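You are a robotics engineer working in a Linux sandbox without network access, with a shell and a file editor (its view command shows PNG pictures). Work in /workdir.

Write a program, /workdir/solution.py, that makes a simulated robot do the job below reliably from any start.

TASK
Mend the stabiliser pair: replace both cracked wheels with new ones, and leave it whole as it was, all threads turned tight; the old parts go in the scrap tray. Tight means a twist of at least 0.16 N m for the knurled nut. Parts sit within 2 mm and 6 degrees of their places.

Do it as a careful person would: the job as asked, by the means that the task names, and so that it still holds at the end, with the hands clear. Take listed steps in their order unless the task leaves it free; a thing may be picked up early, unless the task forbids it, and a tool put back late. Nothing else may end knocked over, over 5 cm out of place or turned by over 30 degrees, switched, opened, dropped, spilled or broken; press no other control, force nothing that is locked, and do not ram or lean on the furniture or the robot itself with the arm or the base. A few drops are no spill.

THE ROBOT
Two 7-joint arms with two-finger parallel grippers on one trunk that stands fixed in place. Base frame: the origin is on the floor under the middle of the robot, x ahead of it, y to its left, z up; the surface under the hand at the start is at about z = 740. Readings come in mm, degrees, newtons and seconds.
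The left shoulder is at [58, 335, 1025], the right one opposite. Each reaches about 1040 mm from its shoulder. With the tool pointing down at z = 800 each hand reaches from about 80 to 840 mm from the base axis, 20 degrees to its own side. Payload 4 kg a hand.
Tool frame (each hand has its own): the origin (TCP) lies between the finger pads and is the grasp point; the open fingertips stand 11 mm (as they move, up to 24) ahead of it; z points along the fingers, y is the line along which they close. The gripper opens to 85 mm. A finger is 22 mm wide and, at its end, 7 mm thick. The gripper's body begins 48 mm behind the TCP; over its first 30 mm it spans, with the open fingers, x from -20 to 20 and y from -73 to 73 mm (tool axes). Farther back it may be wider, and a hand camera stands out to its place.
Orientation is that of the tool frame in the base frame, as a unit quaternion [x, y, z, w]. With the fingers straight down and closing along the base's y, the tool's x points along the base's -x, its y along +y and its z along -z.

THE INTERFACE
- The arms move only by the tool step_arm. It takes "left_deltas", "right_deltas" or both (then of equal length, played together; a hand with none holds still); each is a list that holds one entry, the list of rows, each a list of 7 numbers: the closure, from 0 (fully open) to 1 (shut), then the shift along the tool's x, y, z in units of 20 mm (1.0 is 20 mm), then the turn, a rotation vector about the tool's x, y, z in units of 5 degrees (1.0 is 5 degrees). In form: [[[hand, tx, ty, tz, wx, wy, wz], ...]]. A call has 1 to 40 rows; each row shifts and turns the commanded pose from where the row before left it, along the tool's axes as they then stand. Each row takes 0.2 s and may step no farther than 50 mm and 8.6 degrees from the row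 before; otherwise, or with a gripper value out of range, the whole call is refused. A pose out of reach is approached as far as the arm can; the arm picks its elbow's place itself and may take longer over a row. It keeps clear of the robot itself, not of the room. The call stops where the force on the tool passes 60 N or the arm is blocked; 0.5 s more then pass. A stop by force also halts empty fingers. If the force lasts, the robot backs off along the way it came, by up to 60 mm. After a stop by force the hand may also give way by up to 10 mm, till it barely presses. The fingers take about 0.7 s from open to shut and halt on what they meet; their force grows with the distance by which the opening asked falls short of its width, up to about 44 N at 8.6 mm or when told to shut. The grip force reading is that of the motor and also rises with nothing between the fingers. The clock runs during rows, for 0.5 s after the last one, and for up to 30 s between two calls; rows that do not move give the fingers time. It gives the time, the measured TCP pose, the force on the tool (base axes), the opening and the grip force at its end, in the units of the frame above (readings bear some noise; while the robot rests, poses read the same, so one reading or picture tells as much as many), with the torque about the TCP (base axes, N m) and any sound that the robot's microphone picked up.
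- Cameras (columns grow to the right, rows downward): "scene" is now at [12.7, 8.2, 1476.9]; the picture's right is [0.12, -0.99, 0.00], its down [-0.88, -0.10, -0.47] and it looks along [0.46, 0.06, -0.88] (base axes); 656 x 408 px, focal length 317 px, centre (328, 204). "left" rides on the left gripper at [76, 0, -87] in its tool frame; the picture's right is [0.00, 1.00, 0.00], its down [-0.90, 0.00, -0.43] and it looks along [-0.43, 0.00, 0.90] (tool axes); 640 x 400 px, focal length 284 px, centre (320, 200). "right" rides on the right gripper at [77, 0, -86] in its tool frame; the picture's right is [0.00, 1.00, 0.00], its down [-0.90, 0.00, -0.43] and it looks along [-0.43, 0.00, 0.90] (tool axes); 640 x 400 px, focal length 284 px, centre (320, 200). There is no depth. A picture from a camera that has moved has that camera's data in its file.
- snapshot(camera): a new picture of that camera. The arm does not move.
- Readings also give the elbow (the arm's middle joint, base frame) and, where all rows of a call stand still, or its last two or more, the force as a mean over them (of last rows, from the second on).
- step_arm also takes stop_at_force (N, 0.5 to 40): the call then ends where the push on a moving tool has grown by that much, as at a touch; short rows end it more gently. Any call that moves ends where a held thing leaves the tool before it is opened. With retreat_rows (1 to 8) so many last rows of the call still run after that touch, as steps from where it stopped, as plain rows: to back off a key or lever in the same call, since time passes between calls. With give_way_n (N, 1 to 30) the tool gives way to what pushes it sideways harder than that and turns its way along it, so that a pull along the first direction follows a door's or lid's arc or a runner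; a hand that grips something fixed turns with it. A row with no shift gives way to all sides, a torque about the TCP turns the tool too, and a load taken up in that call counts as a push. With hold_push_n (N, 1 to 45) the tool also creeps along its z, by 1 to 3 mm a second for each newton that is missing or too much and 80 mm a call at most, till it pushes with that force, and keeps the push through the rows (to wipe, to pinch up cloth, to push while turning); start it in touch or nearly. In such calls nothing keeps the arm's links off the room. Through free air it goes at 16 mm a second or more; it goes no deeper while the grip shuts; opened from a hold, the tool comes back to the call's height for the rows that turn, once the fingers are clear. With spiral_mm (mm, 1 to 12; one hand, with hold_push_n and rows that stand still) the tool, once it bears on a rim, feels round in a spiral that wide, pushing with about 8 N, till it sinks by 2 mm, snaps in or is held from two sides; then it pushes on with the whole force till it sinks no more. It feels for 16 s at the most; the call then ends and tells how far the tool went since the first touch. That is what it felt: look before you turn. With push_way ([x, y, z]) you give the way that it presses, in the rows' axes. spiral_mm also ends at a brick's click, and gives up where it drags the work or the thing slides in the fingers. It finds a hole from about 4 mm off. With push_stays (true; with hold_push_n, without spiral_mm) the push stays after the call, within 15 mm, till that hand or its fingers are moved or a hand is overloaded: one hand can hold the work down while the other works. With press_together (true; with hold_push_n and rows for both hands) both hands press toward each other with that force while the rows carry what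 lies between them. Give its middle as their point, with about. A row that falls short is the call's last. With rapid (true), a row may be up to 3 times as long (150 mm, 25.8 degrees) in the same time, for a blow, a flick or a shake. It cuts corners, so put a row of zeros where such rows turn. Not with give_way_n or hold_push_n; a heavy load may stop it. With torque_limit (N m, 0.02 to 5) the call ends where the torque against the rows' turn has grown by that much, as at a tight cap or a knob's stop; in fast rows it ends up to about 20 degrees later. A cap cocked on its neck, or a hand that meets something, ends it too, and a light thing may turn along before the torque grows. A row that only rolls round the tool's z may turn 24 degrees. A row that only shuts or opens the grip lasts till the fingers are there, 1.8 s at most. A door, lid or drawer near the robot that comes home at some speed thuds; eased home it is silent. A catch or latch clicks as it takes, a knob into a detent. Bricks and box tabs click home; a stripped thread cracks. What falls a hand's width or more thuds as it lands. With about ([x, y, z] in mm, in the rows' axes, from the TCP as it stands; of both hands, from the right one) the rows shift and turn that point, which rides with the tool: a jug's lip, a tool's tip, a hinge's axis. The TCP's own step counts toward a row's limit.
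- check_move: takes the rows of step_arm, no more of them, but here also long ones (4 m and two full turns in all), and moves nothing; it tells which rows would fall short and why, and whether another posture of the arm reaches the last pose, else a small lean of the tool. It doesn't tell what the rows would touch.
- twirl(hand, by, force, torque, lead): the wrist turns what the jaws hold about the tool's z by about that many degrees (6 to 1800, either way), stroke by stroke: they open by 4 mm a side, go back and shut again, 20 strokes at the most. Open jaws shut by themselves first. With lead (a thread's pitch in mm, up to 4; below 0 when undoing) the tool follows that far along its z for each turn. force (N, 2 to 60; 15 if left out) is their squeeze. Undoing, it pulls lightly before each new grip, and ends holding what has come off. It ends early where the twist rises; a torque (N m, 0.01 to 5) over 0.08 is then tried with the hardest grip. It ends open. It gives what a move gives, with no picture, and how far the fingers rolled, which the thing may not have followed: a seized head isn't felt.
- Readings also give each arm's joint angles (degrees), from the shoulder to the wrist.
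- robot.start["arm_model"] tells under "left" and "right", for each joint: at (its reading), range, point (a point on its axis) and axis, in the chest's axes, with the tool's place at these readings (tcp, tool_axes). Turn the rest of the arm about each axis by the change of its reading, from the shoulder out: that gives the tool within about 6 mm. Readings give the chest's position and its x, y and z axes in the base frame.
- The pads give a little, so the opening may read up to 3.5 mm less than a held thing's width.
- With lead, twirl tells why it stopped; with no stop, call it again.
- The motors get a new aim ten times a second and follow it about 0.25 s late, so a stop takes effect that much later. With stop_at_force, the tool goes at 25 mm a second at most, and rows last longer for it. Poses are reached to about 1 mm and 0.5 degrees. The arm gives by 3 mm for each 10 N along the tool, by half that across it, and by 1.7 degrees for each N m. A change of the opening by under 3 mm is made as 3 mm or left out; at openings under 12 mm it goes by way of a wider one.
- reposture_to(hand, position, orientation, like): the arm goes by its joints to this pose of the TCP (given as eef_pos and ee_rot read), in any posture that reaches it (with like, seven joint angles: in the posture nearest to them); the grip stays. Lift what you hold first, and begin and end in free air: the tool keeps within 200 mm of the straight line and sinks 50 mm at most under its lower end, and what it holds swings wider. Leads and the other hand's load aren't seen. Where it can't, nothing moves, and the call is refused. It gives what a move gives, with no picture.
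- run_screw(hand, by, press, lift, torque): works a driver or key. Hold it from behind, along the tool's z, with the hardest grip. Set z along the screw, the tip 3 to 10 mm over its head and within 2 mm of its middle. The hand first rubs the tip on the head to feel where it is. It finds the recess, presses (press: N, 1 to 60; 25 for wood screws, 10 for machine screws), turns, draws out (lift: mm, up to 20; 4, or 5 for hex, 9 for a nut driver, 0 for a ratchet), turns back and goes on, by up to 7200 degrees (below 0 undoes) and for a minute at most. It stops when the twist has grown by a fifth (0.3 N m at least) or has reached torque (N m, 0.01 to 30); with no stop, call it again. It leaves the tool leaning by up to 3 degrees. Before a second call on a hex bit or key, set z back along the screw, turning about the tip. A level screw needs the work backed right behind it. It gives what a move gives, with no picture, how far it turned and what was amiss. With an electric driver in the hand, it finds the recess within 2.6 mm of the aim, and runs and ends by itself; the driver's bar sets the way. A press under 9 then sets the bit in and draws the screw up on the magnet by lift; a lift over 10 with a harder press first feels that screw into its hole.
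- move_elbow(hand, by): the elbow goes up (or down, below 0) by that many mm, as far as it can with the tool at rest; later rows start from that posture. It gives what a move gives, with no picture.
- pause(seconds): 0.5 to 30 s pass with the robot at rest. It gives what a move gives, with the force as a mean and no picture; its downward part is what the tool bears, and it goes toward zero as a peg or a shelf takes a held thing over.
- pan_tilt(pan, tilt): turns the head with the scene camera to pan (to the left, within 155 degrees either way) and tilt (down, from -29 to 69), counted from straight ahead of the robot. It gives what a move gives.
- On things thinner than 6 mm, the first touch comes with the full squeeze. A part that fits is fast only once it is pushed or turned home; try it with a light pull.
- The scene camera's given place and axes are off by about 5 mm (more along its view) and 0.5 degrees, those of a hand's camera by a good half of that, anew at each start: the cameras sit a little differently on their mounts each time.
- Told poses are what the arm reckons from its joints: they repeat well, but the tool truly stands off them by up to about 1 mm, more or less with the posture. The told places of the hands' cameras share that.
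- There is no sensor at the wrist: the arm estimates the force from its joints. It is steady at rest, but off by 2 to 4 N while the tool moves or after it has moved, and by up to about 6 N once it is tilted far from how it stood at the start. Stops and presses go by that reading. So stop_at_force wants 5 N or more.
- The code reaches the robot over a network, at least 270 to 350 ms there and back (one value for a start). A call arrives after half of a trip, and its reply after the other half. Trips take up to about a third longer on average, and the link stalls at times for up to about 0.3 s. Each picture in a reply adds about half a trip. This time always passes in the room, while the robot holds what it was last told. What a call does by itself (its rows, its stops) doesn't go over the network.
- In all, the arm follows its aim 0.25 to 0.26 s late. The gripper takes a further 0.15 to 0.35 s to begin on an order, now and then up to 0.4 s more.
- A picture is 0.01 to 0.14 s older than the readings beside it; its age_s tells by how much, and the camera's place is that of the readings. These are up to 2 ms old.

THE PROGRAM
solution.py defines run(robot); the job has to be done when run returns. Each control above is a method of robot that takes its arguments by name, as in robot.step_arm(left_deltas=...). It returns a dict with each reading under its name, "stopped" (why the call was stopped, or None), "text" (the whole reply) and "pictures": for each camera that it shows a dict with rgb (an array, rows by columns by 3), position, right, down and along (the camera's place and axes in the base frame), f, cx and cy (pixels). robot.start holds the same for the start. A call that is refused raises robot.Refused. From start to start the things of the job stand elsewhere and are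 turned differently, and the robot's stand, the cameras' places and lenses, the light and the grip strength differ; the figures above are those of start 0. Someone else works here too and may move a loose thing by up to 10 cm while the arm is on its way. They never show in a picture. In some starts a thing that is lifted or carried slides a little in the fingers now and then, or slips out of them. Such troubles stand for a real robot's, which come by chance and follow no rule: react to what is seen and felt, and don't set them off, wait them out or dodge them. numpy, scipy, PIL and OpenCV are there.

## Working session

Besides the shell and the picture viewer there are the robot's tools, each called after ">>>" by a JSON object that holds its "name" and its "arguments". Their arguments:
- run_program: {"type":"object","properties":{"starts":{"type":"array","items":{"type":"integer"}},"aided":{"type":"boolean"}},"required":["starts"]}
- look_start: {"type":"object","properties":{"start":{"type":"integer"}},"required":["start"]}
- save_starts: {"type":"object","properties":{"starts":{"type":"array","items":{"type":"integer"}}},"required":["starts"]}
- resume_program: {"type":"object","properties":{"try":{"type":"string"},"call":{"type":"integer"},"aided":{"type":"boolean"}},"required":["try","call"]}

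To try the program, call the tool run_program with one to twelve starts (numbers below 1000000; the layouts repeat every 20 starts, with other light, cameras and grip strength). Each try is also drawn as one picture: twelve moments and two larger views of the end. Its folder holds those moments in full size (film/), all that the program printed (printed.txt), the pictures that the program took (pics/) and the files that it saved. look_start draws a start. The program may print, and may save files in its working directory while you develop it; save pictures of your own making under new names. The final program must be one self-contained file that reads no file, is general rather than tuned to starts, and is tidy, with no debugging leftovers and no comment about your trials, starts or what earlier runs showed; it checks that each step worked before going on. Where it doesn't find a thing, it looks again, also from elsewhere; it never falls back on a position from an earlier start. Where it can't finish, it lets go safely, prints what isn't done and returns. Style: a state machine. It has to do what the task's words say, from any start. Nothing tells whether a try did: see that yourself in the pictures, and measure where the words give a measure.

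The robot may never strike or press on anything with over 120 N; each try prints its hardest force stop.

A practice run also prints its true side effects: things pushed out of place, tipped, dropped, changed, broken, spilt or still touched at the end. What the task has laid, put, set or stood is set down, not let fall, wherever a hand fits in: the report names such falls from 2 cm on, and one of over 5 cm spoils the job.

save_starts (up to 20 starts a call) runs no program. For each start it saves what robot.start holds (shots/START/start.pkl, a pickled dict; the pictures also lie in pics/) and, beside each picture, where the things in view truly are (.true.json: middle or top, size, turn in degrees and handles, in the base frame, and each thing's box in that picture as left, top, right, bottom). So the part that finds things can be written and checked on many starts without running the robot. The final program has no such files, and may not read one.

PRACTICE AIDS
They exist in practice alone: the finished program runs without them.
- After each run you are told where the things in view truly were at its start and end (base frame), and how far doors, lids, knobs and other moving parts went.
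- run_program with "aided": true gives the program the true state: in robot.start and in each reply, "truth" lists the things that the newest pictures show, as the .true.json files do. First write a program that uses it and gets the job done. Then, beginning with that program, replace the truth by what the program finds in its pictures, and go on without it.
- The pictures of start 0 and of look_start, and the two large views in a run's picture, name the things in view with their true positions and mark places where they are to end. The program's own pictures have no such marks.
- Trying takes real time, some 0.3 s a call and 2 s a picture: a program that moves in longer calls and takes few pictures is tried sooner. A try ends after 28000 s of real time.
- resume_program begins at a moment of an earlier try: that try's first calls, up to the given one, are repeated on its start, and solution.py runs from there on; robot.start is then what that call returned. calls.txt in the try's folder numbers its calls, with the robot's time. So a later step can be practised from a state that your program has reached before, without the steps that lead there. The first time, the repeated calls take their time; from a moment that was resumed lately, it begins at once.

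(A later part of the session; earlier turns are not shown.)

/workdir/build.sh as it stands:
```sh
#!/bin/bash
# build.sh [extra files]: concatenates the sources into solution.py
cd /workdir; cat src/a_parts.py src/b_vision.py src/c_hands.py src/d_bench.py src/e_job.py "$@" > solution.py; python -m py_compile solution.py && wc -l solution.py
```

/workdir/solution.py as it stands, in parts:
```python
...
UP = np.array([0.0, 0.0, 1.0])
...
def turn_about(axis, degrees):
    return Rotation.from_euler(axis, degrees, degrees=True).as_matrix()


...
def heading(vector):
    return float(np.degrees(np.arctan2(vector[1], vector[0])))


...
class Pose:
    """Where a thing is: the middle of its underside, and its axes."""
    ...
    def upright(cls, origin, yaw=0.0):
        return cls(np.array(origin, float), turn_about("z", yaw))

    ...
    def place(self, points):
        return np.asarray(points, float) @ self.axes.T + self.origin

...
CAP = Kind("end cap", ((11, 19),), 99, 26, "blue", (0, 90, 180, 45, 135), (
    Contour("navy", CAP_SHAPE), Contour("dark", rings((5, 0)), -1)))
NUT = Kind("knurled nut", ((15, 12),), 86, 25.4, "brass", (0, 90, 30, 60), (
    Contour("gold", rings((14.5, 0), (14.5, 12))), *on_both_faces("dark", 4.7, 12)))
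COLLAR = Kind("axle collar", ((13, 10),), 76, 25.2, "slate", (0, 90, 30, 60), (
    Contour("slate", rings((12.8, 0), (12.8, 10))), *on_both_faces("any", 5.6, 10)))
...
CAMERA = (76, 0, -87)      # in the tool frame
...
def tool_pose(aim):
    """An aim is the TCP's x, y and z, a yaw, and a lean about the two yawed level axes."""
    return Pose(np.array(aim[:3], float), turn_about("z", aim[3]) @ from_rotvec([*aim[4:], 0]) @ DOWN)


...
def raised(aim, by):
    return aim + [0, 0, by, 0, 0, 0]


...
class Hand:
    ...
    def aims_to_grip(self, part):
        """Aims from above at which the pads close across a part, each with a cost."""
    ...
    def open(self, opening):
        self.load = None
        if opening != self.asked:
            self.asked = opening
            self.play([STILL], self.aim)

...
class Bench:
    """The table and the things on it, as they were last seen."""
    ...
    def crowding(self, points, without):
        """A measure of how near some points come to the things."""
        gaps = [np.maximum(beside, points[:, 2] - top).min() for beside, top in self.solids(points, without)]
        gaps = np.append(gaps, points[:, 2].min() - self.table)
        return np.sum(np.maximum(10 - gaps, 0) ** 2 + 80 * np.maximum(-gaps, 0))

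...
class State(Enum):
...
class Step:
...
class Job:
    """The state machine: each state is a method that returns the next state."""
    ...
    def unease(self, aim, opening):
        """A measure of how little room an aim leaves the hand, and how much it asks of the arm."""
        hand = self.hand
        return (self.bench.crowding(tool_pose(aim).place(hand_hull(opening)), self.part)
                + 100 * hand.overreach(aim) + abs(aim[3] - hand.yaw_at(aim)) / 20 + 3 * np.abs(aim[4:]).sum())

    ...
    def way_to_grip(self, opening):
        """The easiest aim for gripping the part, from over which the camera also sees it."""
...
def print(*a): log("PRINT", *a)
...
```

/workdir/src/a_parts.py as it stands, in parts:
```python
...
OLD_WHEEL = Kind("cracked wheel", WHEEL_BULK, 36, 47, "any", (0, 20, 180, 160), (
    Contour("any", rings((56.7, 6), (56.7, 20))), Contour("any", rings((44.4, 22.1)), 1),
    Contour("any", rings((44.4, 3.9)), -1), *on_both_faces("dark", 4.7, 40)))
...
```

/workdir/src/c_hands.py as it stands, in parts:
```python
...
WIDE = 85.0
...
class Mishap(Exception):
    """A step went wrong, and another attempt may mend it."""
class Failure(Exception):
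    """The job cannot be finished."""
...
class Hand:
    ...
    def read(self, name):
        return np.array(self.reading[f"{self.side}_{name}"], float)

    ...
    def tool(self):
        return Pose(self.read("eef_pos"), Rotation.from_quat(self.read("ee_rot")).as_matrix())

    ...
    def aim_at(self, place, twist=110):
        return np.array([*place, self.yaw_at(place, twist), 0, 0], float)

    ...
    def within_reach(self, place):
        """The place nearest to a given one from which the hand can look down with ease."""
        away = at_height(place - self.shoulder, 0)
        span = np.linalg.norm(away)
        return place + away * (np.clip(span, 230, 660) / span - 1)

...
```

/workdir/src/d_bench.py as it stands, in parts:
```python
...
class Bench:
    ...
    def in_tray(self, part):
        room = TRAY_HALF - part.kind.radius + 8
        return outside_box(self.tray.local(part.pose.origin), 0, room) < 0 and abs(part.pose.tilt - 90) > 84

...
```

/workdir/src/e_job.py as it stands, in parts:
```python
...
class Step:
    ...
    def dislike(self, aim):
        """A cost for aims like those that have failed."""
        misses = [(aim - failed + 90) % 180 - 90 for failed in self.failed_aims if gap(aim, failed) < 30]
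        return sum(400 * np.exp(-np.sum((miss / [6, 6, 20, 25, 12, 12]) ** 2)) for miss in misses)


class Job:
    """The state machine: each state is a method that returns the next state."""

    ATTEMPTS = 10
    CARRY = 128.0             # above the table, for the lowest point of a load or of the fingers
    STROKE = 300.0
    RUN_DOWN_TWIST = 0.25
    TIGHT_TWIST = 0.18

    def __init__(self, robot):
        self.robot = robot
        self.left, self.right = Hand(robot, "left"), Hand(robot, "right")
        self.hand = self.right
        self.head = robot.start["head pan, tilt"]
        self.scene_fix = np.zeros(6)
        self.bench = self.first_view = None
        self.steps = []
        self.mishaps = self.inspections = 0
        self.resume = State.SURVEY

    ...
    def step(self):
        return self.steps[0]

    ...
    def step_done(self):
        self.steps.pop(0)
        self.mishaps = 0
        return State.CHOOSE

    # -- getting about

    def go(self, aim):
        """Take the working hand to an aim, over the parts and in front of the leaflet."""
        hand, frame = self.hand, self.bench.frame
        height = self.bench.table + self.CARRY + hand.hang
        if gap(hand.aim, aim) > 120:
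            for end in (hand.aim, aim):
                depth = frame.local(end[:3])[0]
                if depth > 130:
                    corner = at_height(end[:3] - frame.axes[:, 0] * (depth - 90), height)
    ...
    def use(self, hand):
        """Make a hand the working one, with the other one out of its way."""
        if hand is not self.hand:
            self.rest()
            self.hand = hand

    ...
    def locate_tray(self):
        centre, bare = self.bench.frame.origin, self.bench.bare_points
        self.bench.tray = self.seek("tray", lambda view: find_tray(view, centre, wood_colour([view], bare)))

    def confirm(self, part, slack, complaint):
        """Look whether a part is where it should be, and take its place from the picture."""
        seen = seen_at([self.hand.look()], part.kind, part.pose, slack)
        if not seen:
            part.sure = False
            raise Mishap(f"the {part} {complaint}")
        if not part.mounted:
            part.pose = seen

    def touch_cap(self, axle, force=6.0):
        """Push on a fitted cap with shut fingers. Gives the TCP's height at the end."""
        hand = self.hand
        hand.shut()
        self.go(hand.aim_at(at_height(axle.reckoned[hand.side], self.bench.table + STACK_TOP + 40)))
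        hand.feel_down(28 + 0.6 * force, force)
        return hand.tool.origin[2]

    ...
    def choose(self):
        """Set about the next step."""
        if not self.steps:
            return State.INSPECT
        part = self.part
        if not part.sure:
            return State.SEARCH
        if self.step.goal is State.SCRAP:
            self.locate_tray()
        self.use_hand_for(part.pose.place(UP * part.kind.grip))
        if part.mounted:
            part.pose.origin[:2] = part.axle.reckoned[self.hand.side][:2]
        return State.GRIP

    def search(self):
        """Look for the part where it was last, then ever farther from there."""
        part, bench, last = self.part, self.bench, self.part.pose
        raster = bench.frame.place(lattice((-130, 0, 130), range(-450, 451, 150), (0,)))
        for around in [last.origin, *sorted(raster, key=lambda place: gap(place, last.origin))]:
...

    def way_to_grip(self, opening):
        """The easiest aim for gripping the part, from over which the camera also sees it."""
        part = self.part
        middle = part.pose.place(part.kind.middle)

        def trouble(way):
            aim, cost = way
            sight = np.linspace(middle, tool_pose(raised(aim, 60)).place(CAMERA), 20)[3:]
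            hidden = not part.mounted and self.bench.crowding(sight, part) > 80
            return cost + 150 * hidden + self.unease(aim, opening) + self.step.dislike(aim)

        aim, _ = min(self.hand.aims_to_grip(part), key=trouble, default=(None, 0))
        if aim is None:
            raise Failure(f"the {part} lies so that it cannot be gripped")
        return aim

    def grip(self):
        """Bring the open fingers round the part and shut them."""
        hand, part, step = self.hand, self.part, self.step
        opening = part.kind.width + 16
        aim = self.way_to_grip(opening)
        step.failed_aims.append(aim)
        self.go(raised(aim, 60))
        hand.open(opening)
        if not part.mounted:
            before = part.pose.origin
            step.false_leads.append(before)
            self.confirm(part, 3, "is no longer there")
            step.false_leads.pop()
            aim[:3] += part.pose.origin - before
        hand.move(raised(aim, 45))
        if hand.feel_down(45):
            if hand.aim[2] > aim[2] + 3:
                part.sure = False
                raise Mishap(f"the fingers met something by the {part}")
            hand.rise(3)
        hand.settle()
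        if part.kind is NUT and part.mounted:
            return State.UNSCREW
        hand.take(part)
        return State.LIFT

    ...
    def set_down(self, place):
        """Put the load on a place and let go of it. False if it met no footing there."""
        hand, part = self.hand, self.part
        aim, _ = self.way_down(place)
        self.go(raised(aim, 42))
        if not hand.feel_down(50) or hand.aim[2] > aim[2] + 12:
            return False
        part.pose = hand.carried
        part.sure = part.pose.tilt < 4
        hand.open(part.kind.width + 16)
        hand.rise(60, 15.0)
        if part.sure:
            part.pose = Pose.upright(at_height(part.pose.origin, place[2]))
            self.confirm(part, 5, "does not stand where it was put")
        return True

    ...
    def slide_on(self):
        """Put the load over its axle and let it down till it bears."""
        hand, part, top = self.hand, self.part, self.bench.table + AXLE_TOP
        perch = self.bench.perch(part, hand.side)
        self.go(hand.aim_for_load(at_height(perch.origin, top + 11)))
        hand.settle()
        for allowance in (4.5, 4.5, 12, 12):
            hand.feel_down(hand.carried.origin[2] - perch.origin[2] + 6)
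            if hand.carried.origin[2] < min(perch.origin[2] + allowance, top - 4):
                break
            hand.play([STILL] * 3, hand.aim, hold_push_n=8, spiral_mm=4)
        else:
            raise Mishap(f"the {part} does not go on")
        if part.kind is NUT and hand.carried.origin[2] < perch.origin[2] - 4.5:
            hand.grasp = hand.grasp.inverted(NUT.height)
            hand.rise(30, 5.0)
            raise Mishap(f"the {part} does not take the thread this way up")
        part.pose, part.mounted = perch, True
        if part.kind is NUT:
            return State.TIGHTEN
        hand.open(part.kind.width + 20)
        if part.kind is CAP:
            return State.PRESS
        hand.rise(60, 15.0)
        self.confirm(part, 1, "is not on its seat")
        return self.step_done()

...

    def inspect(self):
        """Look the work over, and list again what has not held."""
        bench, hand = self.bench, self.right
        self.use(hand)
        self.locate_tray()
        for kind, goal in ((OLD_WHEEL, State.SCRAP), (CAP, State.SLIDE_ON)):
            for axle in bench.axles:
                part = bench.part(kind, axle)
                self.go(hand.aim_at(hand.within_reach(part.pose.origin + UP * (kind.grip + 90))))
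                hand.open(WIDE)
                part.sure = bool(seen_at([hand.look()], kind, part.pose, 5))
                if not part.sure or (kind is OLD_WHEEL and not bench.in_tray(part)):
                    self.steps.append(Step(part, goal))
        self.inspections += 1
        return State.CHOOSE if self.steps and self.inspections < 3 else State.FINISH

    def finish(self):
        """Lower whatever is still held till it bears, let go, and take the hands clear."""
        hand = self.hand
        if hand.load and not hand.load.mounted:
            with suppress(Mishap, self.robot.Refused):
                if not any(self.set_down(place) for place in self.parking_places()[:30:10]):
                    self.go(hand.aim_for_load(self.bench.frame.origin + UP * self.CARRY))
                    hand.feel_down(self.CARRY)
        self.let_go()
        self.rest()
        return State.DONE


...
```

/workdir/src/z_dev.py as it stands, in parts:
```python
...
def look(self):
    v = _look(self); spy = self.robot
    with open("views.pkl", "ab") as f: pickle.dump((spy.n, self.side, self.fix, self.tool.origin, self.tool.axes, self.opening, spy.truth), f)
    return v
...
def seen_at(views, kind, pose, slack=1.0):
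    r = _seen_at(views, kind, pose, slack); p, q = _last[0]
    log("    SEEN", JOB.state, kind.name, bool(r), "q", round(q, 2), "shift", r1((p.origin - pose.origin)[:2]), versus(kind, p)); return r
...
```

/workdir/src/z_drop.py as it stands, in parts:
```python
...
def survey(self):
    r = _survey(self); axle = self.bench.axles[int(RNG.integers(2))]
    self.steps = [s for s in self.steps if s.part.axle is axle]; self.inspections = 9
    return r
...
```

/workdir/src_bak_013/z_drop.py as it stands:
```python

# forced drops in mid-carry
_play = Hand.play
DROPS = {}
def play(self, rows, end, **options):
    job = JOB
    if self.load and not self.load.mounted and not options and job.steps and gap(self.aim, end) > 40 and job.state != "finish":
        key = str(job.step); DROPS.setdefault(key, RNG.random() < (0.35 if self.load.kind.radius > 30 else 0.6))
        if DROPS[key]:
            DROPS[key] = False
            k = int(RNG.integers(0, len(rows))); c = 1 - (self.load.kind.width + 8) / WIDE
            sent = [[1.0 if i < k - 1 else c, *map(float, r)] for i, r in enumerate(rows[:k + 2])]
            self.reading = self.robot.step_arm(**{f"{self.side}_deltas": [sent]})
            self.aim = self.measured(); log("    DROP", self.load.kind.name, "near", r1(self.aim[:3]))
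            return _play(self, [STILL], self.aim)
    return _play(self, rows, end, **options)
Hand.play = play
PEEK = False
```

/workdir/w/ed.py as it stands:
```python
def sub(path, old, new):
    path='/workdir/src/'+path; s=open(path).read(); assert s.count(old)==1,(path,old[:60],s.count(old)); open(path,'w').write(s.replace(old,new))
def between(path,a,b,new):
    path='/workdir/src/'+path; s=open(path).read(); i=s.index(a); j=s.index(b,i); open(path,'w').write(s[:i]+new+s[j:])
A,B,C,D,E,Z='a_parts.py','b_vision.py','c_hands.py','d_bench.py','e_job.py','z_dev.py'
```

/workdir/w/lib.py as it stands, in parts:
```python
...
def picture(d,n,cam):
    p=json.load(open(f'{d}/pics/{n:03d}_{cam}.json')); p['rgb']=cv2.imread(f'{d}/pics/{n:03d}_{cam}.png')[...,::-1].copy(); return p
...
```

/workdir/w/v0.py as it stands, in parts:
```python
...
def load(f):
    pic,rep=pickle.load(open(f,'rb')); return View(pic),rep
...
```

```bash
cd /workdir && tail -70 runs/026_start82/log.txt | cut -c1-230
```

```text
 324 t678 r n1 c0.00 d[0.0, 0.0, 2.9] w0  p [621.9, -451.9, 884.5] F [-2.6, -0.1, 1.2] T 0.12 o 85.3 q [7, 48, 39, 72, -29, 70, -100]  
 325 t678 snapshot {'camera': 'right'}
    SEEN search end cap False q 0.0 shift [0.0, 0.0] at [493.7, -85.6, 848.8] tilt 0 TRUE off [-27.7, 2.6, -43.8] tilt 90
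 326 t680 r n1 c0.00 d[0.0, 0.0, -2.9] w0  p [621.9, -452.0, 888.0] F [-2.7, -0.8, -1.3] T 0.18 o 85.3 q [7, 47, 39, 72, -29, 71, -100]  
 327 t681 r n1 c0.00 d[26.8, 29.7, 0.0] w0  p [581.9, -451.2, 887.7] F [-1.1, -2.1, -0.3] T -0.15 o 85.3 q [9, 43, 39, 82, -28, 66, -97]  
 328 t686 r n20 c0.00 d[-46.1, 89.9, -118.6] w-162  p [439.5, -470.5, 1007.4] F [0.3, -1.2, -2.0] T 0.16 o 85.3 q [-16, 16, 5, 96, -1, 69, 51]  
 329 t689 l n12 c0.00 d[195.1, -111.5, 118.6] w93  p [624.5, 299.1, 890.8] F [0.3, 2.7, -2.0] T 0.07 o 85.3 q [8, 42, 9, 73, -6, 65, 124]  
 330 t690 l n1 c0.00 d[0.0, 0.0, 2.9] w0  p [624.9, 299.3, 887.7] F [0.3, 2.6, -1.0] T 0.07 o 85.3 q [8, 43, 9, 74, -6, 65, 124]  
 331 t690 snapshot {'camera': 'left'}
 332 t691 l n1 c0.00 d[0.0, 0.0, -2.9] w0  p [624.7, 299.6, 891.6] F [0.6, 2.3, -1.9] T 0.0 o 85.3 q [8, 42, 9, 73, -6, 65, 124]  
 333 t695 l n15 c0.00 d[0.0, 0.0, 0.0] w-120  p [625.1, 299.7, 891.1] F [0.1, -0.6, 0.0] T -0.04 o 85.3 q [22, 46, 38, 74, -28, 70, 19]  
 334 t696 l n1 c0.00 d[0.0, 0.0, 2.9] w0  p [625.3, 299.5, 887.5] F [1.7, 0.3, 0.4] T 0.05 o 85.3 q [22, 46, 38, 74, -28, 69, 19]  
 335 t696 snapshot {'camera': 'left'}
 336 t698 l n1 c0.00 d[0.0, 0.0, -2.9] w0  p [625.4, 299.7, 891.0] F [1.2, 1.2, 0.1] T -0.07 o 85.3 q [22, 46, 38, 74, -28, 70, 19]  
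 337 t702 l n15 c0.00 d[0.0, 0.0, 0.0] w-120  p [625.1, 299.5, 890.8] F [0.2, -0.4, 0.5] T 0.01 o 85.3 q [33, 54, 64, 75, -48, 79, -88]  
 338 t703 l n1 c0.00 d[0.0, 0.0, 2.9] w0  p [625.2, 299.3, 887.9] F [0.1, -0.9, 1.0] T 0.03 o 85.3 q [32, 55, 64, 75, -48, 79, -87]  
 339 t703 snapshot {'camera': 'left'}
    SEEN search end cap False q 0.0 shift [0.0, 0.0] at [494.8, -85.2, 848.8] tilt 0 TRUE off [-28.8, 2.2, -43.8] tilt 90
 340 t705 l n1 c0.00 d[0.0, 0.0, -2.9] w0  p [625.3, 299.2, 891.0] F [-0.2, 0.0, 0.1] T -0.03 o 85.3 q [32, 54, 64, 75, -48, 79, -88]  
 341 t711 l n28 c0.00 d[-49.1, -82.6, 0.0] w222  p [494.8, 448.9, 892.1] F [1.6, -1.5, -1.2] T -0.09 o 85.3 q [-6, 29, 13, 99, -7, 53, 127]  
 342 t712 l n1 c0.00 d[0.0, 0.0, 2.9] w0  p [495.1, 449.0, 889.2] F [1.3, -1.3, 0.1] T 0.0 o 85.3 q [-6, 29, 13, 99, -7, 52, 126]  
 343 t712 snapshot {'camera': 'left'}
 344 t714 l n1 c0.00 d[0.0, 0.0, -2.9] w0  p [494.6, 448.9, 892.4] F [1.2, 0.0, -0.5] T -0.09 o 85.3 q [-6, 29, 13, 99, -7, 53, 126]  
 345 t717 l n15 c0.00 d[0.0, 0.0, 0.0] w-120  p [495.0, 449.0, 892.4] F [0.5, -2.6, -0.2] T -0.03 o 85.3 q [14, 34, 44, 100, -27, 58, 25]  
 346 t718 l n1 c0.00 d[0.0, 0.0, 2.9] w0  p [494.8, 449.0, 889.2] F [0.4, -0.4, 0.6] T 0.02 o 85.3 q [14, 34, 44, 100, -27, 57, 25]  
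 347 t718 snapshot {'camera': 'left'}
 348 t720 l n1 c0.00 d[0.0, 0.0, -2.9] w0  p [494.6, 448.9, 892.1] F [1.1, 0.3, 0.0] T -0.09 o 85.3 q [14, 34, 44, 100, -27, 58, 25]  
 349 t724 l n15 c0.00 d[0.0, 0.0, 0.0] w-120  p [494.9, 448.5, 892.0] F [2.3, 1.3, -1.1] T 0.06 o 85.3 q [27, 47, 74, 100, -48, 71, -76]  
 350 t725 l n1 c0.00 d[0.0, 0.0, 2.9] w0  p [494.7, 448.9, 889.1] F [2.3, 0.3, 1.2] T 0.07 o 85.3 q [27, 47, 74, 101, -48, 71, -76]  
 351 t725 snapshot {'camera': 'left'}
    SEEN search end cap False q 0.0 shift [0.0, 0.0] at [494.8, -85.2, 848.8] tilt 0 TRUE off [-28.8, 2.2, -43.8] tilt 90
    rest end cap spot [645.1, 313.5, 760.9] q 0.35 at [653.2, 302.0, 739.8] tilt 85 TRUE off [-158.2, -217.0, 108.2] tilt 0
 352 t728 l n1 c0.00 d[0.0, 0.0, -2.9] w0  p [494.6, 448.8, 891.7] F [1.6, -0.8, 0.6] T 0.0 o 85.3 q [27, 47, 74, 100, -48, 71, -76]  
 353 t735 l n29 c0.00 d[-52.5, -21.8, 0.0] w234  p [364.5, 449.0, 892.6] F [2.5, -2.1, 0.0] T -0.01 o 85.3 q [-6, 15, 19, 122, -6, 44, 127]  
 354 t736 l n1 c0.00 d[0.0, 0.0, 2.9] w0  p [365.0, 448.7, 889.1] F [1.5, -0.7, 0.0] T 0.05 o 85.3 q [-6, 16, 19, 122, -7, 43, 127]  
 355 t736 snapshot {'camera': 'left'}
 356 t737 l n1 c0.00 d[0.0, 0.0, -2.9] w0  p [364.7, 448.5, 893.2] F [3.0, -0.3, -0.8] T -0.05 o 85.3 q [-6, 15, 19, 122, -6, 44, 127]  
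 357 t741 l n15 c0.00 d[0.0, 0.0, 0.0] w-120  p [365.1, 448.8, 892.9] F [2.7, 0.1, -1.3] T 0.05 o 85.3 q [17, 19, 48, 122, -19, 47, 22]  
 358 t742 l n1 c0.00 d[0.0, 0.0, 2.9] w0  p [364.5, 448.7, 889.6] F [1.7, 0.4, -0.9] T 0.03 o 85.3 q [16, 20, 48, 123, -20, 46, 22]  
 359 t742 snapshot {'camera': 'left'}
 360 t744 l n1 c0.00 d[0.0, 0.0, -2.9] w0  p [364.7, 449.0, 893.0] F [1.0, 1.3, -0.2] T -0.1 o 85.3 q [16, 19, 48, 122, -19, 46, 22]  
 361 t748 l n15 c0.00 d[0.0, 0.0, 0.0] w-120  p [364.9, 448.6, 892.5] F [1.6, -1.1, 0.4] T 0.01 o 85.3 q [35, 35, 83, 123, -41, 60, -72]  
 362 t749 l n1 c0.00 d[0.0, 0.0, 2.9] w0  p [364.0, 448.9, 889.8] F [1.4, -1.0, -0.3] T 0.07 o 85.3 q [35, 36, 82, 123, -42, 59, -71]  
 363 t749 snapshot {'camera': 'left'}
    SEEN search end cap False q 0.0 shift [0.0, 0.0] at [494.8, -85.2, 848.8] tilt 0 TRUE off [-28.8, 2.2, -43.8] tilt 90
 364 t751 l n1 c0.00 d[0.0, 0.0, -2.9] w0  p [365.2, 448.6, 893.0] F [2.3, 1.1, -0.7] T -0.04 o 85.3 q [35, 35, 83, 123, -41, 60, -72]  
 365 t758 l n31 c0.00 d[91.8, 34.8, 0.0] w250  p [625.3, 449.0, 891.2] F [0.4, 0.2, 1.5] T -0.02 o 85.3 q [-8, 44, 7, 70, -5, 67, 123]  
 366 t759 l n1 c0.00 d[0.0, 0.0, 2.9] w0  p [624.9, 448.7, 888.0] F [-1.0, 0.6, 0.4] T 0.02 o 85.3 q [-8, 44, 7, 70, -5, 66, 123]  
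 367 t759 snapshot {'camera': 'left'}
 368 t760 l n1 c0.00 d[0.0, 0.0, -2.9] w0  p [624.9, 449.0, 891.8] F [1.4, -0.1, 0.6] T -0.04 o 85.3 q [-8, 44, 7, 70, -5, 67, 123]  
 369 t764 l n15 c0.00 d[0.0, 0.0, 0.0] w-120  p [624.7, 449.0, 891.0] F [0.8, 1.6, 0.4] T -0.01 o 85.3 q [6, 47, 36, 71, -27, 71, 18]  
 370 t765 l n1 c0.00 d[0.0, 0.0, 2.9] w0  p [624.8, 449.1, 889.0] F [0.6, 0.9, 1.0] T 0.01 o 85.3 q [6, 47, 36, 71, -27, 70, 18]  
 371 t765 snapshot {'camera': 'left'}
 372 t767 l n1 c0.00 d[0.0, 0.0, -2.9] w0  p [624.9, 449.2, 891.3] F [0.3, 1.1, 0.1] T -0.02 o 85.3 q [6, 47, 36, 71, -27, 70, 18]  
 373 t770 l n15 c0.00 d[0.0, 0.0, 0.0] w-120  p [624.7, 449.0, 891.7] F [0.1, 1.6, -1.8] T 0.07 o 85.3 q [16, 55, 62, 72, -47, 80, -90]  
 374 t772 l n1 c0.00 d[0.0, 0.0, 2.9] w0  p [625.1, 449.2, 888.9] F [0.9, 1.4, -0.8] T 0.09 o 85.3 q [16, 55, 62, 72, -47, 79, -89]  
 375 t772 snapshot {'camera': 'left'}
    SEEN search end cap False q 0.0 shift [0.0, 0.0] at [494.8, -85.2, 848.8] tilt 0 TRUE off [-28.8, 2.2, -43.8] tilt 90
PRINT Search: the end cap of the right axle is nowhere in view.
== FINISH take off the end cap of the right axle t 771.6
 376 t774 l n1 c0.00 d[0.0, 0.0, -2.9] w0  p [624.9, 449.0, 891.5] F [0.2, 1.7, -2.3] T 0.07 o 85.3 q [16, 55, 62, 72, -47, 80, -89]  
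 377 t778 l n20 c0.00 d[-61.9, -114.5, -118.6] w162  p [439.9, 468.8, 1010.1] F [1.5, 1.6, -0.2] T 0.06 o 85.3 q [5, 16, 32, 96, -9, 70, 59]  
PRINT Not done: take off the end cap of the right axle.
PRINT Not done: take off the knurled nut of the right axle.
PRINT Not done: take off the axle collar of the right axle.
PRINT Not done: scrap the cracked wheel of the right axle.
PRINT Not done: fit the new wheel of the right axle.
PRINT Not done: fit the axle collar of the right axle.
PRINT Not done: fit the knurled nut of the right axle.
PRINT Not done: fit the end cap of the right axle.
```

```bash
cd /workdir && grep -n -E "DROP|PRINT|== |FOUND|SEEN grip" runs/026_start82/log.txt | head -40 | cut -c1-200; grep -n -B7 "SEEN grip end cap False" runs/026_start82/log.txt | cut -c1-200; grep -n -B7 "SEEN grip axle collar False" runs/026_start89/log.txt | cut -c1-200
```

```text
1:== SURVEY  t 0
8:== CALIBRATE take off the end cap of the right axle t 13.7
53:== LOCATE take off the end cap of the right axle t 85.8
64:== CHOOSE take off the end cap of the right axle t 97.8
65:== GRIP take off the end cap of the right axle t 97.8
73:== LIFT take off the end cap of the right axle t 112.9
75:== PARK take off the end cap of the right axle t 115.5
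78:    DROP end cap near [401.6, -81.3, 894.2]
80:PRINT Park: the end cap slipped out of the fingers.
81:== RECOVER take off the end cap of the right axle t 119.7
83:== CHOOSE take off the end cap of the right axle t 121.3
84:== SEARCH take off the end cap of the right axle t 121.3
98:    FOUND end cap  at [465.0, -83.7, 805.1] tilt 90 TRUE off [1.0, 0.7, -0.1] tilt 90
99:== CHOOSE take off the end cap of the right axle t 138.7
100:== GRIP take off the end cap of the right axle t 138.7
106:    SEEN grip end cap False q 0.45 shift [1.2, 0.3] at [466.2, -83.4, 805.1] tilt 90 TRUE off [-0.2, 0.4, -0.1] tilt 90
107:PRINT Grip: the end cap of the right axle is no longer there.
108:== RECOVER take off the end cap of the right axle t 148.0
109:== CHOOSE take off the end cap of the right axle t 148.0
110:== SEARCH take off the end cap of the right axle t 148.0
126:    FOUND end cap  at [465.1, -83.1, 804.7] tilt 90 TRUE off [0.9, 0.1, 0.3] tilt 90
127:== CHOOSE take off the end cap of the right axle t 170.1
128:== GRIP take off the end cap of the right axle t 170.1
135:    SEEN grip end cap False q 0.53 shift [-0.3, 0.3] at [464.9, -82.8, 804.7] tilt 90 TRUE off [1.1, -0.2, 0.3] tilt 90
136:PRINT Grip: the end cap of the right axle is no longer there.
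137:== RECOVER take off the end cap of the right axle t 181.1
138:== CHOOSE take off the end cap of the right axle t 181.1
139:== SEARCH take off the end cap of the right axle t 181.1
497:PRINT Search: the end cap of the right axle is nowhere in view.
498:== FINISH take off the end cap of the right axle t 771.6
501:PRINT Not done: take off the end cap of the right axle.
502:PRINT Not done: take off the knurled nut of the right axle.
503:PRINT Not done: take off the axle collar of the right axle.
504:PRINT Not done: scrap the cracked wheel of the right axle.
505:PRINT Not done: fit the new wheel of the right axle.
506:PRINT Not done: fit the axle collar of the right axle.
507:PRINT Not done: fit the knurled nut of the right axle.
508:PRINT Not done: fit the end cap of the right axle.
99-== CHOOSE take off the end cap of the right axle t 138.7
100-== GRIP take off the end cap of the right axle t 138.7
101- 78 t142 r n1 c0.00 d[0.0, 0.0, -2.9] w0  p [402.4, -81.4, 891.5] F [-1.7, -0.9, -2.0] T 0.02 o 85.3 q [64, 30, 41, 105, -24, 54, -96]  
102- 79 t145 r n10 c0.00 d[38.6, -40.5, -0.0] w-80  p [463.3, -83.4, 890.5] F [-1.3, -1.4, -0.9] T -0.04 o 85.3 q [44, 32, 19, 95, -12, 56, -24]  
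103- 80 t146 r n1 c0.00 d[0.0, -0.0, 7.3] w0  p [462.7, -83.4, 883.0] F [-0.9, -1.2, 1.7] T -0.06 o 85.3 q [44, 33, 19, 95, -13, 55, -24]  
104- 81 t148 r n1 c0.55 d[0.0, 0.0, 0.0] w0  p [462.6, -83.3, 883.2] F [-0.8, -1.2, 1.9] T -0.08 o 38.5 q [44, 33, 19, 95, -13, 55, -24]  
105- 82 t148 snapshot {'camera': 'right'}
106:    SEEN grip end cap False q 0.45 shift [1.2, 0.3] at [466.2, -83.4, 805.1] tilt 90 TRUE off [-0.2, 0.4, -0.1] tilt 90
--
128-== GRIP take off the end cap of the right axle t 170.1
129- 96 t174 r n1 c0.00 d[0.0, 0.0, -2.9] w0  p [456.1, -82.6, 890.5] F [-2.5, -1.4, -1.8] T 0.09 o 85.3 q [59, 35, 42, 97, -27, 59, -95]  
130- 97 t177 r n11 c0.00 d[4.9, -5.4, 0.0] w-87  p [464.4, -83.1, 890.6] F [-2.1, -0.5, -0.8] T 0.02 o 85.3 q [43, 32, 18, 95, -12, 56, -22]  
131- 98 t178 r n3 c0.00 d[0.0, 0.0, 0.0] w-0  p [464.4, -83.2, 891.7] F [-1.9, -0.5, -1.5] T -0.23 o 85.3 q [34, 44, 15, 75, -18, 82, -16]  
132- 99 t179 r n1 c0.00 d[2.3, -0.0, 6.4] w0  p [464.2, -83.0, 883.3] F [-2.5, -1.6, -0.6] T -0.17 o 85.3 q [34, 44, 15, 76, -18, 81, -16]  
133- 100 t181 r n1 c0.55 d[0.0, 0.0, 0.0] w0  p [464.2, -83.1, 883.7] F [-2.5, -1.6, -0.8] T -0.16 o 38.5 q [34, 44, 15, 76, -18, 81, -16]  
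134- 101 t181 snapshot {'camera': 'right'}
135:    SEEN grip end cap False q 0.53 shift [-0.3, 0.3] at [464.9, -82.8, 804.7] tilt 90 TRUE off [1.1, -0.2, 0.3] tilt 90
387-== CHOOSE fit the axle collar of the left axle t 626.7
388-== GRIP fit the axle collar of the left axle t 626.7
389- 275 t646 l n14 c0.00 d[-2.9, -23.9, 0.6] w111  p [573.3, 101.8, 891.4] F [-0.3, -2.3, 0.7] T 0.03 o 85.3 q [20, 42, -8, 74, 6, 64, -12]  
390- 276 t648 l n3 c0.00 d[0.0, 0.0, 0.0] w-0  p [572.5, 101.8, 891.2] F [0.2, -1.4, -0.6] T -0.25 o 85.3 q [20, 63, -8, 35, 3, 106, -9]  
391- 277 t649 l n1 c0.00 d[3.6, 0.0, 8.1] w0  p [572.6, 101.6, 881.8] F [-0.6, -0.6, 1.2] T -0.14 o 85.3 q [20, 63, -8, 36, 3, 104, -9]  
392- 278 t650 l n1 c0.51 d[0.0, 0.0, 0.0] w0  p [572.6, 101.5, 882.0] F [-0.7, -0.7, 1.0] T -0.15 o 42.1 q [20, 63, -8, 36, 3, 104, -9]  
393- 279 t650 snapshot {'camera': 'left'}
394:    SEEN grip axle collar False q 0.22 shift [-0.3, 0.7] at [570.6, 103.5, 796.5] tilt 0 TRUE off [0.4, -0.5, 2.5] tilt 0
```

```bash
cd /workdir && ./build.sh && grep -E "TRAY|LEAFLET|mount" runs/026_start82/log.txt | head -8 | cut -c1-200; grep -E "TRAY|LEAFLET|mount|FOUND" runs/026_start89/log.txt | head -30 | cut -c1-200; ls shots | head -30; sed -n 84,98p runs/026_start82/log.txt | grep rest | cut -c1-200
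```

```text
1533 solution.py
    mount 9 [-0.2  -1.92 -2.01  0.21  0.12 -0.02] [[494.78, -85.22, 850.4], [494.93, 84.88, 850.16]] 0.53
    mount 9 [-0.17 -1.06 -3.75  0.21  0.11 -0.05] [[494.8, -85.2, 852.37], [494.91, 84.79, 852.32]] 0.54
    mount 9 [-0.28 -0.02 -0.73  0.06 -0.25  0.1 ] [[493.74, -85.58, 849.89], [494.05, 84.21, 849.68]] 0.27
    mount 9 [-0.3   0.93 -2.71  0.07 -0.25  0.09] [[493.73, -85.64, 851.92], [494.03, 84.21, 851.86]] 0.27
    mount 2 [-3.07 -1.78  3.96  0.21 -0.29 -0.28] [[493.73, -85.65, 851.92], [494.03, 84.22, 851.87]] 0.25
    LEAFLET ([849.9, -1.3, 739.3], 12)
    TRAY ([514.6, -298.9, 739.3], 12, 0.74)
    mount 9 [ 1.7  -0.33 -1.58  0.12  0.19 -0.07] [[595.16, -85.65, 848.74], [595.26, 84.7, 848.38]] 0.77
    mount 9 [ 1.74  1.17 -4.58  0.12  0.18 -0.09] [[595.17, -85.61, 852.14], [595.25, 84.59, 852.05]] 0.79
    mount 9 [-0.52  0.88 -0.43  0.17 -0.24  0.2 ] [[594.28, -85.46, 849.59], [594.59, 84.1, 848.99]] 0.18
    mount 9 [-0.5   1.8  -2.52  0.17 -0.24  0.17] [[594.27, -85.61, 851.43], [594.56, 84.16, 851.25]] 0.24
    mount 2 [-0.64 -0.75  0.23  0.12 -0.07 -0.23] [[594.27, -85.61, 851.43], [594.56, 84.16, 851.25]] 0.09
    LEAFLET ([966.4, -89.3, 738.7], 8)
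    TRAY ([582.9, -328.8, 738.7], 15, 0.85)
    FOUND axle collar  at [554.6, 188.4, 743.7] tilt 0 TRUE off [-0.6, -0.4, 1.3] tilt 0
    TRAY ([582.6, -328.5, 738.7], 15, 0.86)
    FOUND cracked wheel  at [465.0, -217.5, 758.7] tilt 180 TRUE off [1.0, 0.5, 1.3] tilt 180
    TRAY ([583.6, -333.4, 738.7], 17, 0.83)
    TRAY ([584.2, -334.7, 738.7], 17, 0.91)
    FOUND new wheel  at [502.5, 397.2, 758.7] tilt 0 TRUE off [-0.5, 0.8, 1.3] tilt 0
    FOUND new wheel  at [581.8, 357.3, 758.7] tilt 0 TRUE off [0.2, 0.7, 1.3] tilt 0
    FOUND axle collar  at [570.8, 102.8, 796.5] tilt 0 TRUE off [0.2, 0.2, 2.5] tilt 0
    FOUND axle collar  at [570.7, 103.1, 796.8] tilt 0 TRUE off [0.3, -0.1, 2.2] tilt 0
    FOUND axle collar  at [570.6, 220.7, 743.7] tilt 0 TRUE off [0.4, 0.3, 1.3] tilt 0
    FOUND knurled nut  at [525.8, 85.5, 744.7] tilt 0 TRUE off [-0.8, 0.5, 1.3] tilt 0
    FOUND knurled nut  at [481.8, 76.9, 748.1] tilt 19 TRUE off [0.2, 0.1, -2.1] tilt 180
0
1
10
11
12
13
14
15
16
17
18
19
2
3
4
5
6
7
8
9
    rest end cap spot [464.1, -84.3, 808.9] q 0.96 at [465.1, -83.7, 805.0] tilt 89 TRUE off [0.9, 0.7, -0.0] tilt 90
```

```bash
cd /workdir && cat > w/hid.py <<'EOF'
import sys, pickle, numpy as np
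sys.path.insert(0,'/workdir')
from solution import *
class R:
    start=pickle.load(open('shots/2/start.pkl','rb'))
    class Refused(Exception): pass
def case(kind, ax, mid, tilt, bearing, axles, tray, leaf, wheel_on=True, gone=()):
    job=Job(R()); b=job.bench=Bench(*[np.array(a) for a in axles]); b.table=739.3
    b.tray=Pose.upright([*tray[:2],739.3],tray[2]); b.leaflet=Pose.upright([*leaf[:2],739.3],leaf[2])
    axle=b.axles[ax]; job.hand=job.left if ax else job.right
    for p in b.parts:
        if p.axle is axle and p.kind in gone: p.pose=None
    part=b.part(kind,axle); axes=turn_about('z',bearing)@turn_about('y',tilt)
    part.pose=Pose(np.array(mid)-axes@(UP*kind.height/2),axes); part.mounted=False
    job.steps=[Step(part,State.PARK)]
    middle=part.pose.place(kind.middle); out=[]
    for aim,cost in job.hand.aims_to_grip(part):
        cam=tool_pose(raised(aim,60)).place(CAMERA)
        s1=np.linspace(middle,cam,20)[3:]
        s2=np.linspace(middle,cam,40)[5:]
        out.append((cost+job.unease(aim,kind.width+16),b.crowding(s1,part),b.crowding(s2,part),aim,heading(cam-middle)-heading(axle.place-middle)))
    out.sort(key=lambda o:o[0])
    for o in out[:14]: print(round(o[0]),round(o[1]),round(o[2]),np.round(o[3]),round((o[4]+180)%360-180))
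    print('...')
    for o in [o for o in out if o[1]<30][:4]: print(round(o[0]),round(o[1]),round(o[2]),np.round(o[3]),round((o[4]+180)%360-180))
    print('chosen',np.round(job.way_to_grip(kind.width+16)))
for br in (0,180):
    case(CAP,0,[465,-83.7,805.1],90,br,[[493.7,-85.6,852],[494,84.2,852]],[514.6,-298.9,12],[849.9,-1.3,12])
case(COLLAR,1,[570.8,102.8,796.5],0,0,[[594.3,-85.6,852],[594.6,84.2,852]],[584,-334,17],[966,-89,8],gone=(CAP,NUT))
EOF
python w/hid.py
```

```text
67 320 496 [ 462.  -84.  824. -180.    0.    0.] 4
112 201 366 [ 456.  -84.  824. -180.    0.    0.] 4
154 444 573 [ 468.  -84.  824. -180.    0.    0.] 4
197 1161 1469 [ 463.  -84.  825. -180.    0.  -20.] 4
289 1180 1617 [ 469.  -84.  823. -180.    0.  -20.] 4
356 214 370 [ 462.  -80.  824. -180.   10.    0.] 19
359 326 503 [ 462.  -87.  824. -180.  -10.    0.] -10
403 208 376 [ 456.  -87.  824. -180.  -10.    0.] -12
403 139 246 [ 456.  -80.  824. -180.   10.    0.] 21
439 317 495 [ 468.  -80.  824. -180.   10.    0.] 18
459 448 598 [ 468.  -87.  824. -180.  -10.    0.] -9
465 0 0 [462. -84. 824.   0.   0.   0.] -176
511 0 0 [456. -84. 824.   0.   0.   0.] -176
553 0 0 [468. -84. 824.   0.   0.   0.] -176
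...
465 0 0 [462. -84. 824.   0.   0.   0.] -176
511 0 0 [456. -84. 824.   0.   0.   0.] -176
553 0 0 [468. -84. 824.   0.   0.   0.] -176
755 0 0 [462. -80. 824.  -0. -10.  -0.] 172
chosen [ 462.  -84.  824. -180.    0.    0.]
94 0 0 [468. -84. 824.  -0.   0.   0.] -177
112 0 0 [462. -84. 824.  -0.   0.   0.] -177
229 0 0 [474. -84. 824.  -0.   0.   0.] -177
318 0 0 [467. -84. 825.  -0.   0. -20.] -177
325 0 0 [461. -84. 823.  -0.   0. -20.] -177
380 0 0 [468. -80. 824.  -0. -10.   0.] 168
396 0 0 [468. -87. 824.  -0.  10.   0.] -162
402 0 0 [462. -80. 824.  -0. -10.   0.] 170
403 0 0 [462. -87. 824.  -0.  10.   0.] -163
495 87 114 [ 468.  -84.  824. -180.    0.    0.] 3
508 0 0 [474. -80. 824.  -0. -10.   0.] 167
513 73 77 [ 462.  -84.  824. -180.    0.    0.] 3
551 0 0 [474. -87. 824.  -0.  10.   0.] -160
553 0 0 [455. -84. 821.  -0.   0. -20.] -177
...
94 0 0 [468. -84. 824.  -0.   0.   0.] -177
112 0 0 [462. -84. 824.  -0.   0.   0.] -177
229 0 0 [474. -84. 824.  -0.   0.   0.] -177
318 0 0 [467. -84. 825.  -0.   0. -20.] -177
chosen [468. -84. 824.  -0.   0.   0.]
449 83 109 [572. 101. 822. 120.   0. -24.] -22
449 101 164 [573. 102. 822. 160.   0. -24.] 18
450 143 274 [572. 101. 822. 130.   0. -24.] -12
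451 450 763 [573. 101. 822. 140.   0. -24.] -2
451 214 408 [573. 102. 822. 150.   0. -24.] 8
458 0 0 [572. 101. 822. 300.   0.  24.] 158
463 70 79 [573. 102. 822. 170.   0. -24.] 28
464 0 3 [569. 104. 822. 140.   0.  24.] -2
472 69 79 [572. 101. 822. 110.   0. -24.] -32
481 0 0 [572. 101. 822. 290.   0.  24.] 148
499 104 156 [570. 104. 820. 130.   0. -12.] -12
500 446 438 [569. 104. 820. 140.   0. -12.] -2
500 188 264 [569. 104. 820. 150.   0. -12.] 8
502 61 104 [569. 103. 820. 160.   0. -12.] 18
...
458 0 0 [572. 101. 822. 300.   0.  24.] 158
464 0 3 [569. 104. 822. 140.   0.  24.] -2
481 0 0 [572. 101. 822. 290.   0.  24.] 148
513 0 0 [570. 104. 820. 300.   0.  12.] 158
chosen [572. 101. 822. 300.   0.  24.]
```

```bash
cd /workdir && cp -r src w/src_before_027 && python - <<'EOF'
exec(open('w/ed.py').read())
between(E,'    def confirm(self, part, slack, complaint):','    def touch_cap(','''    def shows(self, part, slack):
        """Look whether a part is where it should be, and take its place from the picture."""
        seen = seen_at([self.hand.look()], part.kind, part.pose, slack)
        part.sure = bool(seen)
        if seen and not part.mounted:
            part.pose = seen
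        return part.sure

    def still_there(self, part, slack):
        """Go over a part that was put in its place earlier, and look whether it has stayed."""
        hand = self.hand
        self.go(hand.aim_at(hand.within_reach(part.pose.origin + UP * (part.kind.grip + 90))))
        hand.open(WIDE)
        return self.shows(part, slack)

    def hidden(self, part):
        """Whether something stands between the hand's camera and a loose part."""
        sight = np.linspace(part.pose.place(part.kind.middle), self.hand.tool.place(CAMERA), 40)[5:]
        return self.bench.crowding(sight, part) > 60

''')
sub(E,'''        self.mishaps = 0
        return State.CHOOSE

    # -- getting about''','''        self.mishaps = 0
        return State.CHOOSE

    def redo(self, part, goal):
        """Go back to a step whose work has not held."""
        print(f"The {part} is not where it was left.")
        self.steps.insert(0, Step(part, goal))
        self.setbacks += 1
        if self.setbacks > self.SETBACKS:
            raise Failure("the work does not hold")
        return State.CHOOSE

    # -- getting about''')
sub(E,'''    ATTEMPTS = 10
''','''    ATTEMPTS = 10             # at one step
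    SETBACKS = 4              # in the whole job
''')
sub(E,'self.mishaps = self.inspections = 0','self.mishaps = self.setbacks = 0')
sub(E,'''            part.pose.origin[:2] = part.axle.reckoned[self.hand.side][:2]
        return State.GRIP
''','''            part.pose.origin[:2] = part.axle.reckoned[self.hand.side][:2]
        elif part.kind is NUT and self.step.goal is State.SLIDE_ON:
            collar = self.bench.part(COLLAR, part.axle)
            if not self.still_there(collar, 2):
                return self.redo(collar, State.SLIDE_ON)
        return State.GRIP
''')
between(E,'    def way_to_grip(self, opening):','        if aim is None:','''    def way_to_grip(self, opening):
        """The easiest aim for gripping the part."""
        def trouble(way):
            aim, cost = way
            return cost + self.unease(aim, opening) + self.step.dislike(aim)

        aim, _ = min(self.hand.aims_to_grip(self.part), key=trouble, default=(None, 0))
''')
sub(E,'raise Failure(f"the {part} lies so that it cannot be gripped")','raise Failure(f"the {self.part} lies so that it cannot be gripped")')
sub(E,'''            step.false_leads.append(before)
            self.confirm(part, 3, "is no longer there")
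            step.false_leads.pop()
''','''            if not self.shows(part, 3) and not self.hidden(part):
                step.false_leads.append(before)
                raise Mishap(f"the {part} is no longer there")
''')
sub(E,'''            self.confirm(part, 5, "does not stand where it was put")
''','''            if not self.shows(part, 5):
                raise Mishap(f"the {part} does not stand where it was put")
''')
sub(E,'''        self.confirm(part, 1, "is not on its seat")
''','''        if not self.shows(part, 1):
            raise Mishap(f"the {part} is not on its seat")
''')
between(E,'    def inspect(self):','    def finish(self):','''    def inspect(self):
        """Look the work over: the old wheels lie in the tray and the caps are on."""
        bench = self.bench
        self.use(self.right)
        self.locate_tray()
        for (kind, goal), axle in product(((OLD_WHEEL, State.SCRAP), (CAP, State.SLIDE_ON)), bench.axles):
            part = bench.part(kind, axle)
            if not self.still_there(part, 5) or (kind is OLD_WHEEL and not bench.in_tray(part)):
                return self.redo(part, goal)
        return State.FINISH

''')
sub('z_drop.py','; self.inspections = 9','')
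EOF
grep -n "confirm\|inspections" src/*.py; awk 'length>110' src/[a-e]_*.py; ./build.sh src/z_dev.py src/z_drop.py
```

```text
1674 solution.py
```

>>> {"name": "run_program", "arguments": {"starts": [82,85,89], "aided": true}}

```text
start 82: the program ran to its end; ended at 1627 s after 806 calls; force stops 0; side effects: none; picture: runs/027_start82/film.png
truly, at the start (base frame, mm): new red wheel middle [371.0, 270.0, 760.0], turned 176.0 degrees; axle collar middle [495.0, 85.0, 821.0], turned -90.0 degrees; new red wheel middle [608.0, 271.0, 760.0], turned 60.0 degrees; axle collar middle [495.0, -85.0, 821.0], turned -90.0 degrees; knurled nut middle [495.0, 85.0, 832.0], turned -90.0 degrees; end cap middle [495.0, 85.0, 848.0], turned -90.0 degrees; knurled nut middle [495.0, -85.0, 832.0], turned -90.0 degrees; end cap middle [495.0, -85.0, 848.0], turned -90.0 degrees; cracked wheel middle [495.0, 85.0, 796.0], turned -90.0 degrees; cracked wheel middle [495.0, -85.0, 796.0], turned -90.0 degrees; scrap tray top [515.0, -302.0, 744.0], turned -78.0 degrees; scrap tray middle [515.0, -302.0, 758.0], turned -78.0 degrees
truly, at the end (base frame, mm): new red wheel middle [371.0, 270.0, 760.0], turned 176.0 degrees; new red wheel middle [495.0, -85.0, 796.0], turned 29.0 degrees; axle collar middle [495.0, -85.0, 821.0], turned 43.0 degrees; knurled nut middle [495.0, 85.0, 832.0], turned -90.0 degrees; end cap middle [495.0, 85.0, 848.0], turned -90.0 degrees; knurled nut middle [495.0, -85.0, 832.0], turned 58.0 degrees; end cap middle [495.0, -85.0, 848.0], turned -71.0 degrees; cracked wheel middle [495.0, 85.0, 796.0], turned -90.0 degrees; cracked wheel middle [580.0, -287.0, 764.0], turned 109.0 degrees; scrap tray top [516.0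, -303.0, 744.0], turned -78.0 degrees; scrap tray middle [516.0, -303.0, 758.0], turned -78.0 degrees
end t 1627.0 calls 806 left 0

start 85: the program ran to its end; ended at 1114 s after 314 calls; force stops 0; side effects: none; picture: runs/027_start85/film.png
truly, at the start (base frame, mm): new red wheel middle [338.0, 433.0, 760.0], turned -124.0 degrees; axle collar middle [395.0, 135.0, 821.0], turned -90.0 degrees; new red wheel middle [566.0, 384.0, 760.0], turned -22.0 degrees; axle collar middle [395.0, -35.0, 821.0], turned -90.0 degrees; knurled nut middle [395.0, 135.0, 832.0], turned -90.0 degrees; end cap middle [395.0, 135.0, 848.0], turned -90.0 degrees; knurled nut middle [395.0, -35.0, 832.0], turned -90.0 degrees; end cap middle [395.0, -35.0, 848.0], turned -90.0 degrees; cracked wheel middle [395.0, 135.0, 796.0], turned -90.0 degrees; cracked wheel middle [395.0, -35.0, 796.0], turned -90.0 degrees; scrap tray top [511.0, -324.0, 744.0], turned -77.0 degrees; scrap tray middle [511.0, -324.0, 758.0], turned -77.0 degrees; leaflet middle [738.0, 46.0, 873.0], turned -79.0 degrees
truly, at the end (base frame, mm): new red wheel middle [338.0, 433.0, 760.0], turned -124.0 degrees; axle collar middle [428.0, 143.0, 807.0], turned 133.0 degrees; new red wheel middle [566.0, 384.0, 760.0], turned -22.0 degrees; knurled nut middle [273.0, 100.0, 746.0], turned -143.0 degrees; end cap middle [395.0, 249.0, 749.0], turned -44.0 degrees; knurled nut middle [395.0, -35.0, 832.0], turned -90.0 degrees; end cap middle [395.0, -35.0, 848.0], turned -90.0 degrees; cracked wheel middle [395.0, 134.0, 796.0], turned -89.0 degrees; cracked wheel middle [395.0, -35.0, 796.0], turned -90.0 degrees; scrap tray top [511.0, -324.0, 744.0], turned -77.0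 degrees; scrap tray middle [511.0, -324.0, 758.0], turned -77.0 degrees
end t 1114.2 calls 314 left 6

start 89: the program ran to its end; ended at 1401 s after 448 calls; force stops 0; side effects: stab collar0 on the floor; picture: runs/027_start89/film.png
truly, at the start (base frame, mm): new red wheel middle [502.0, 398.0, 760.0], turned 91.0 degrees; axle collar middle [595.0, 85.0, 821.0], turned -90.0 degrees; new red wheel middle [701.0, 314.0, 760.0], turned 113.0 degrees; axle collar middle [595.0, -85.0, 821.0], turned -90.0 degrees; knurled nut middle [595.0, 85.0, 832.0], turned -90.0 degrees; end cap middle [595.0, 85.0, 848.0], turned -90.0 degrees; knurled nut middle [595.0, -85.0, 832.0], turned -90.0 degrees; end cap middle [595.0, -85.0, 848.0], turned -90.0 degrees; cracked wheel middle [595.0, 85.0, 796.0], turned -90.0 degrees; cracked wheel middle [595.0, -85.0, 796.0], turned -90.0 degrees; scrap tray top [582.0, -329.0, 744.0], turned -75.0 degrees; scrap tray middle [582.0, -329.0, 758.0], turned -75.0 degrees
truly, at the end (base frame, mm): new red wheel middle [595.0, 85.0, 796.0], turned 10.0 degrees; new red wheel middle [701.0, 314.0, 760.0], turned 113.0 degrees; knurled nut middle [472.0, 89.0, 746.0], turned -160.0 degrees; end cap middle [595.0, 199.0, 749.0], turned -54.0 degrees; knurled nut middle [595.0, -85.0, 832.0], turned -90.0 degrees; end cap middle [595.0, -85.0, 848.0], turned -90.0 degrees; cracked wheel middle [520.0, -348.0, 764.0], turned -132.0 degrees; cracked wheel middle [595.0, -85.0, 796.0], turned -90.0 degrees; scrap tray top [582.0, -329.0, 744.0], turned -75.0 degrees; scrap tray middle [582.0, -329.0, 758.0], turned -75.0 degrees
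end t 1401.3 calls 448 left 3
```

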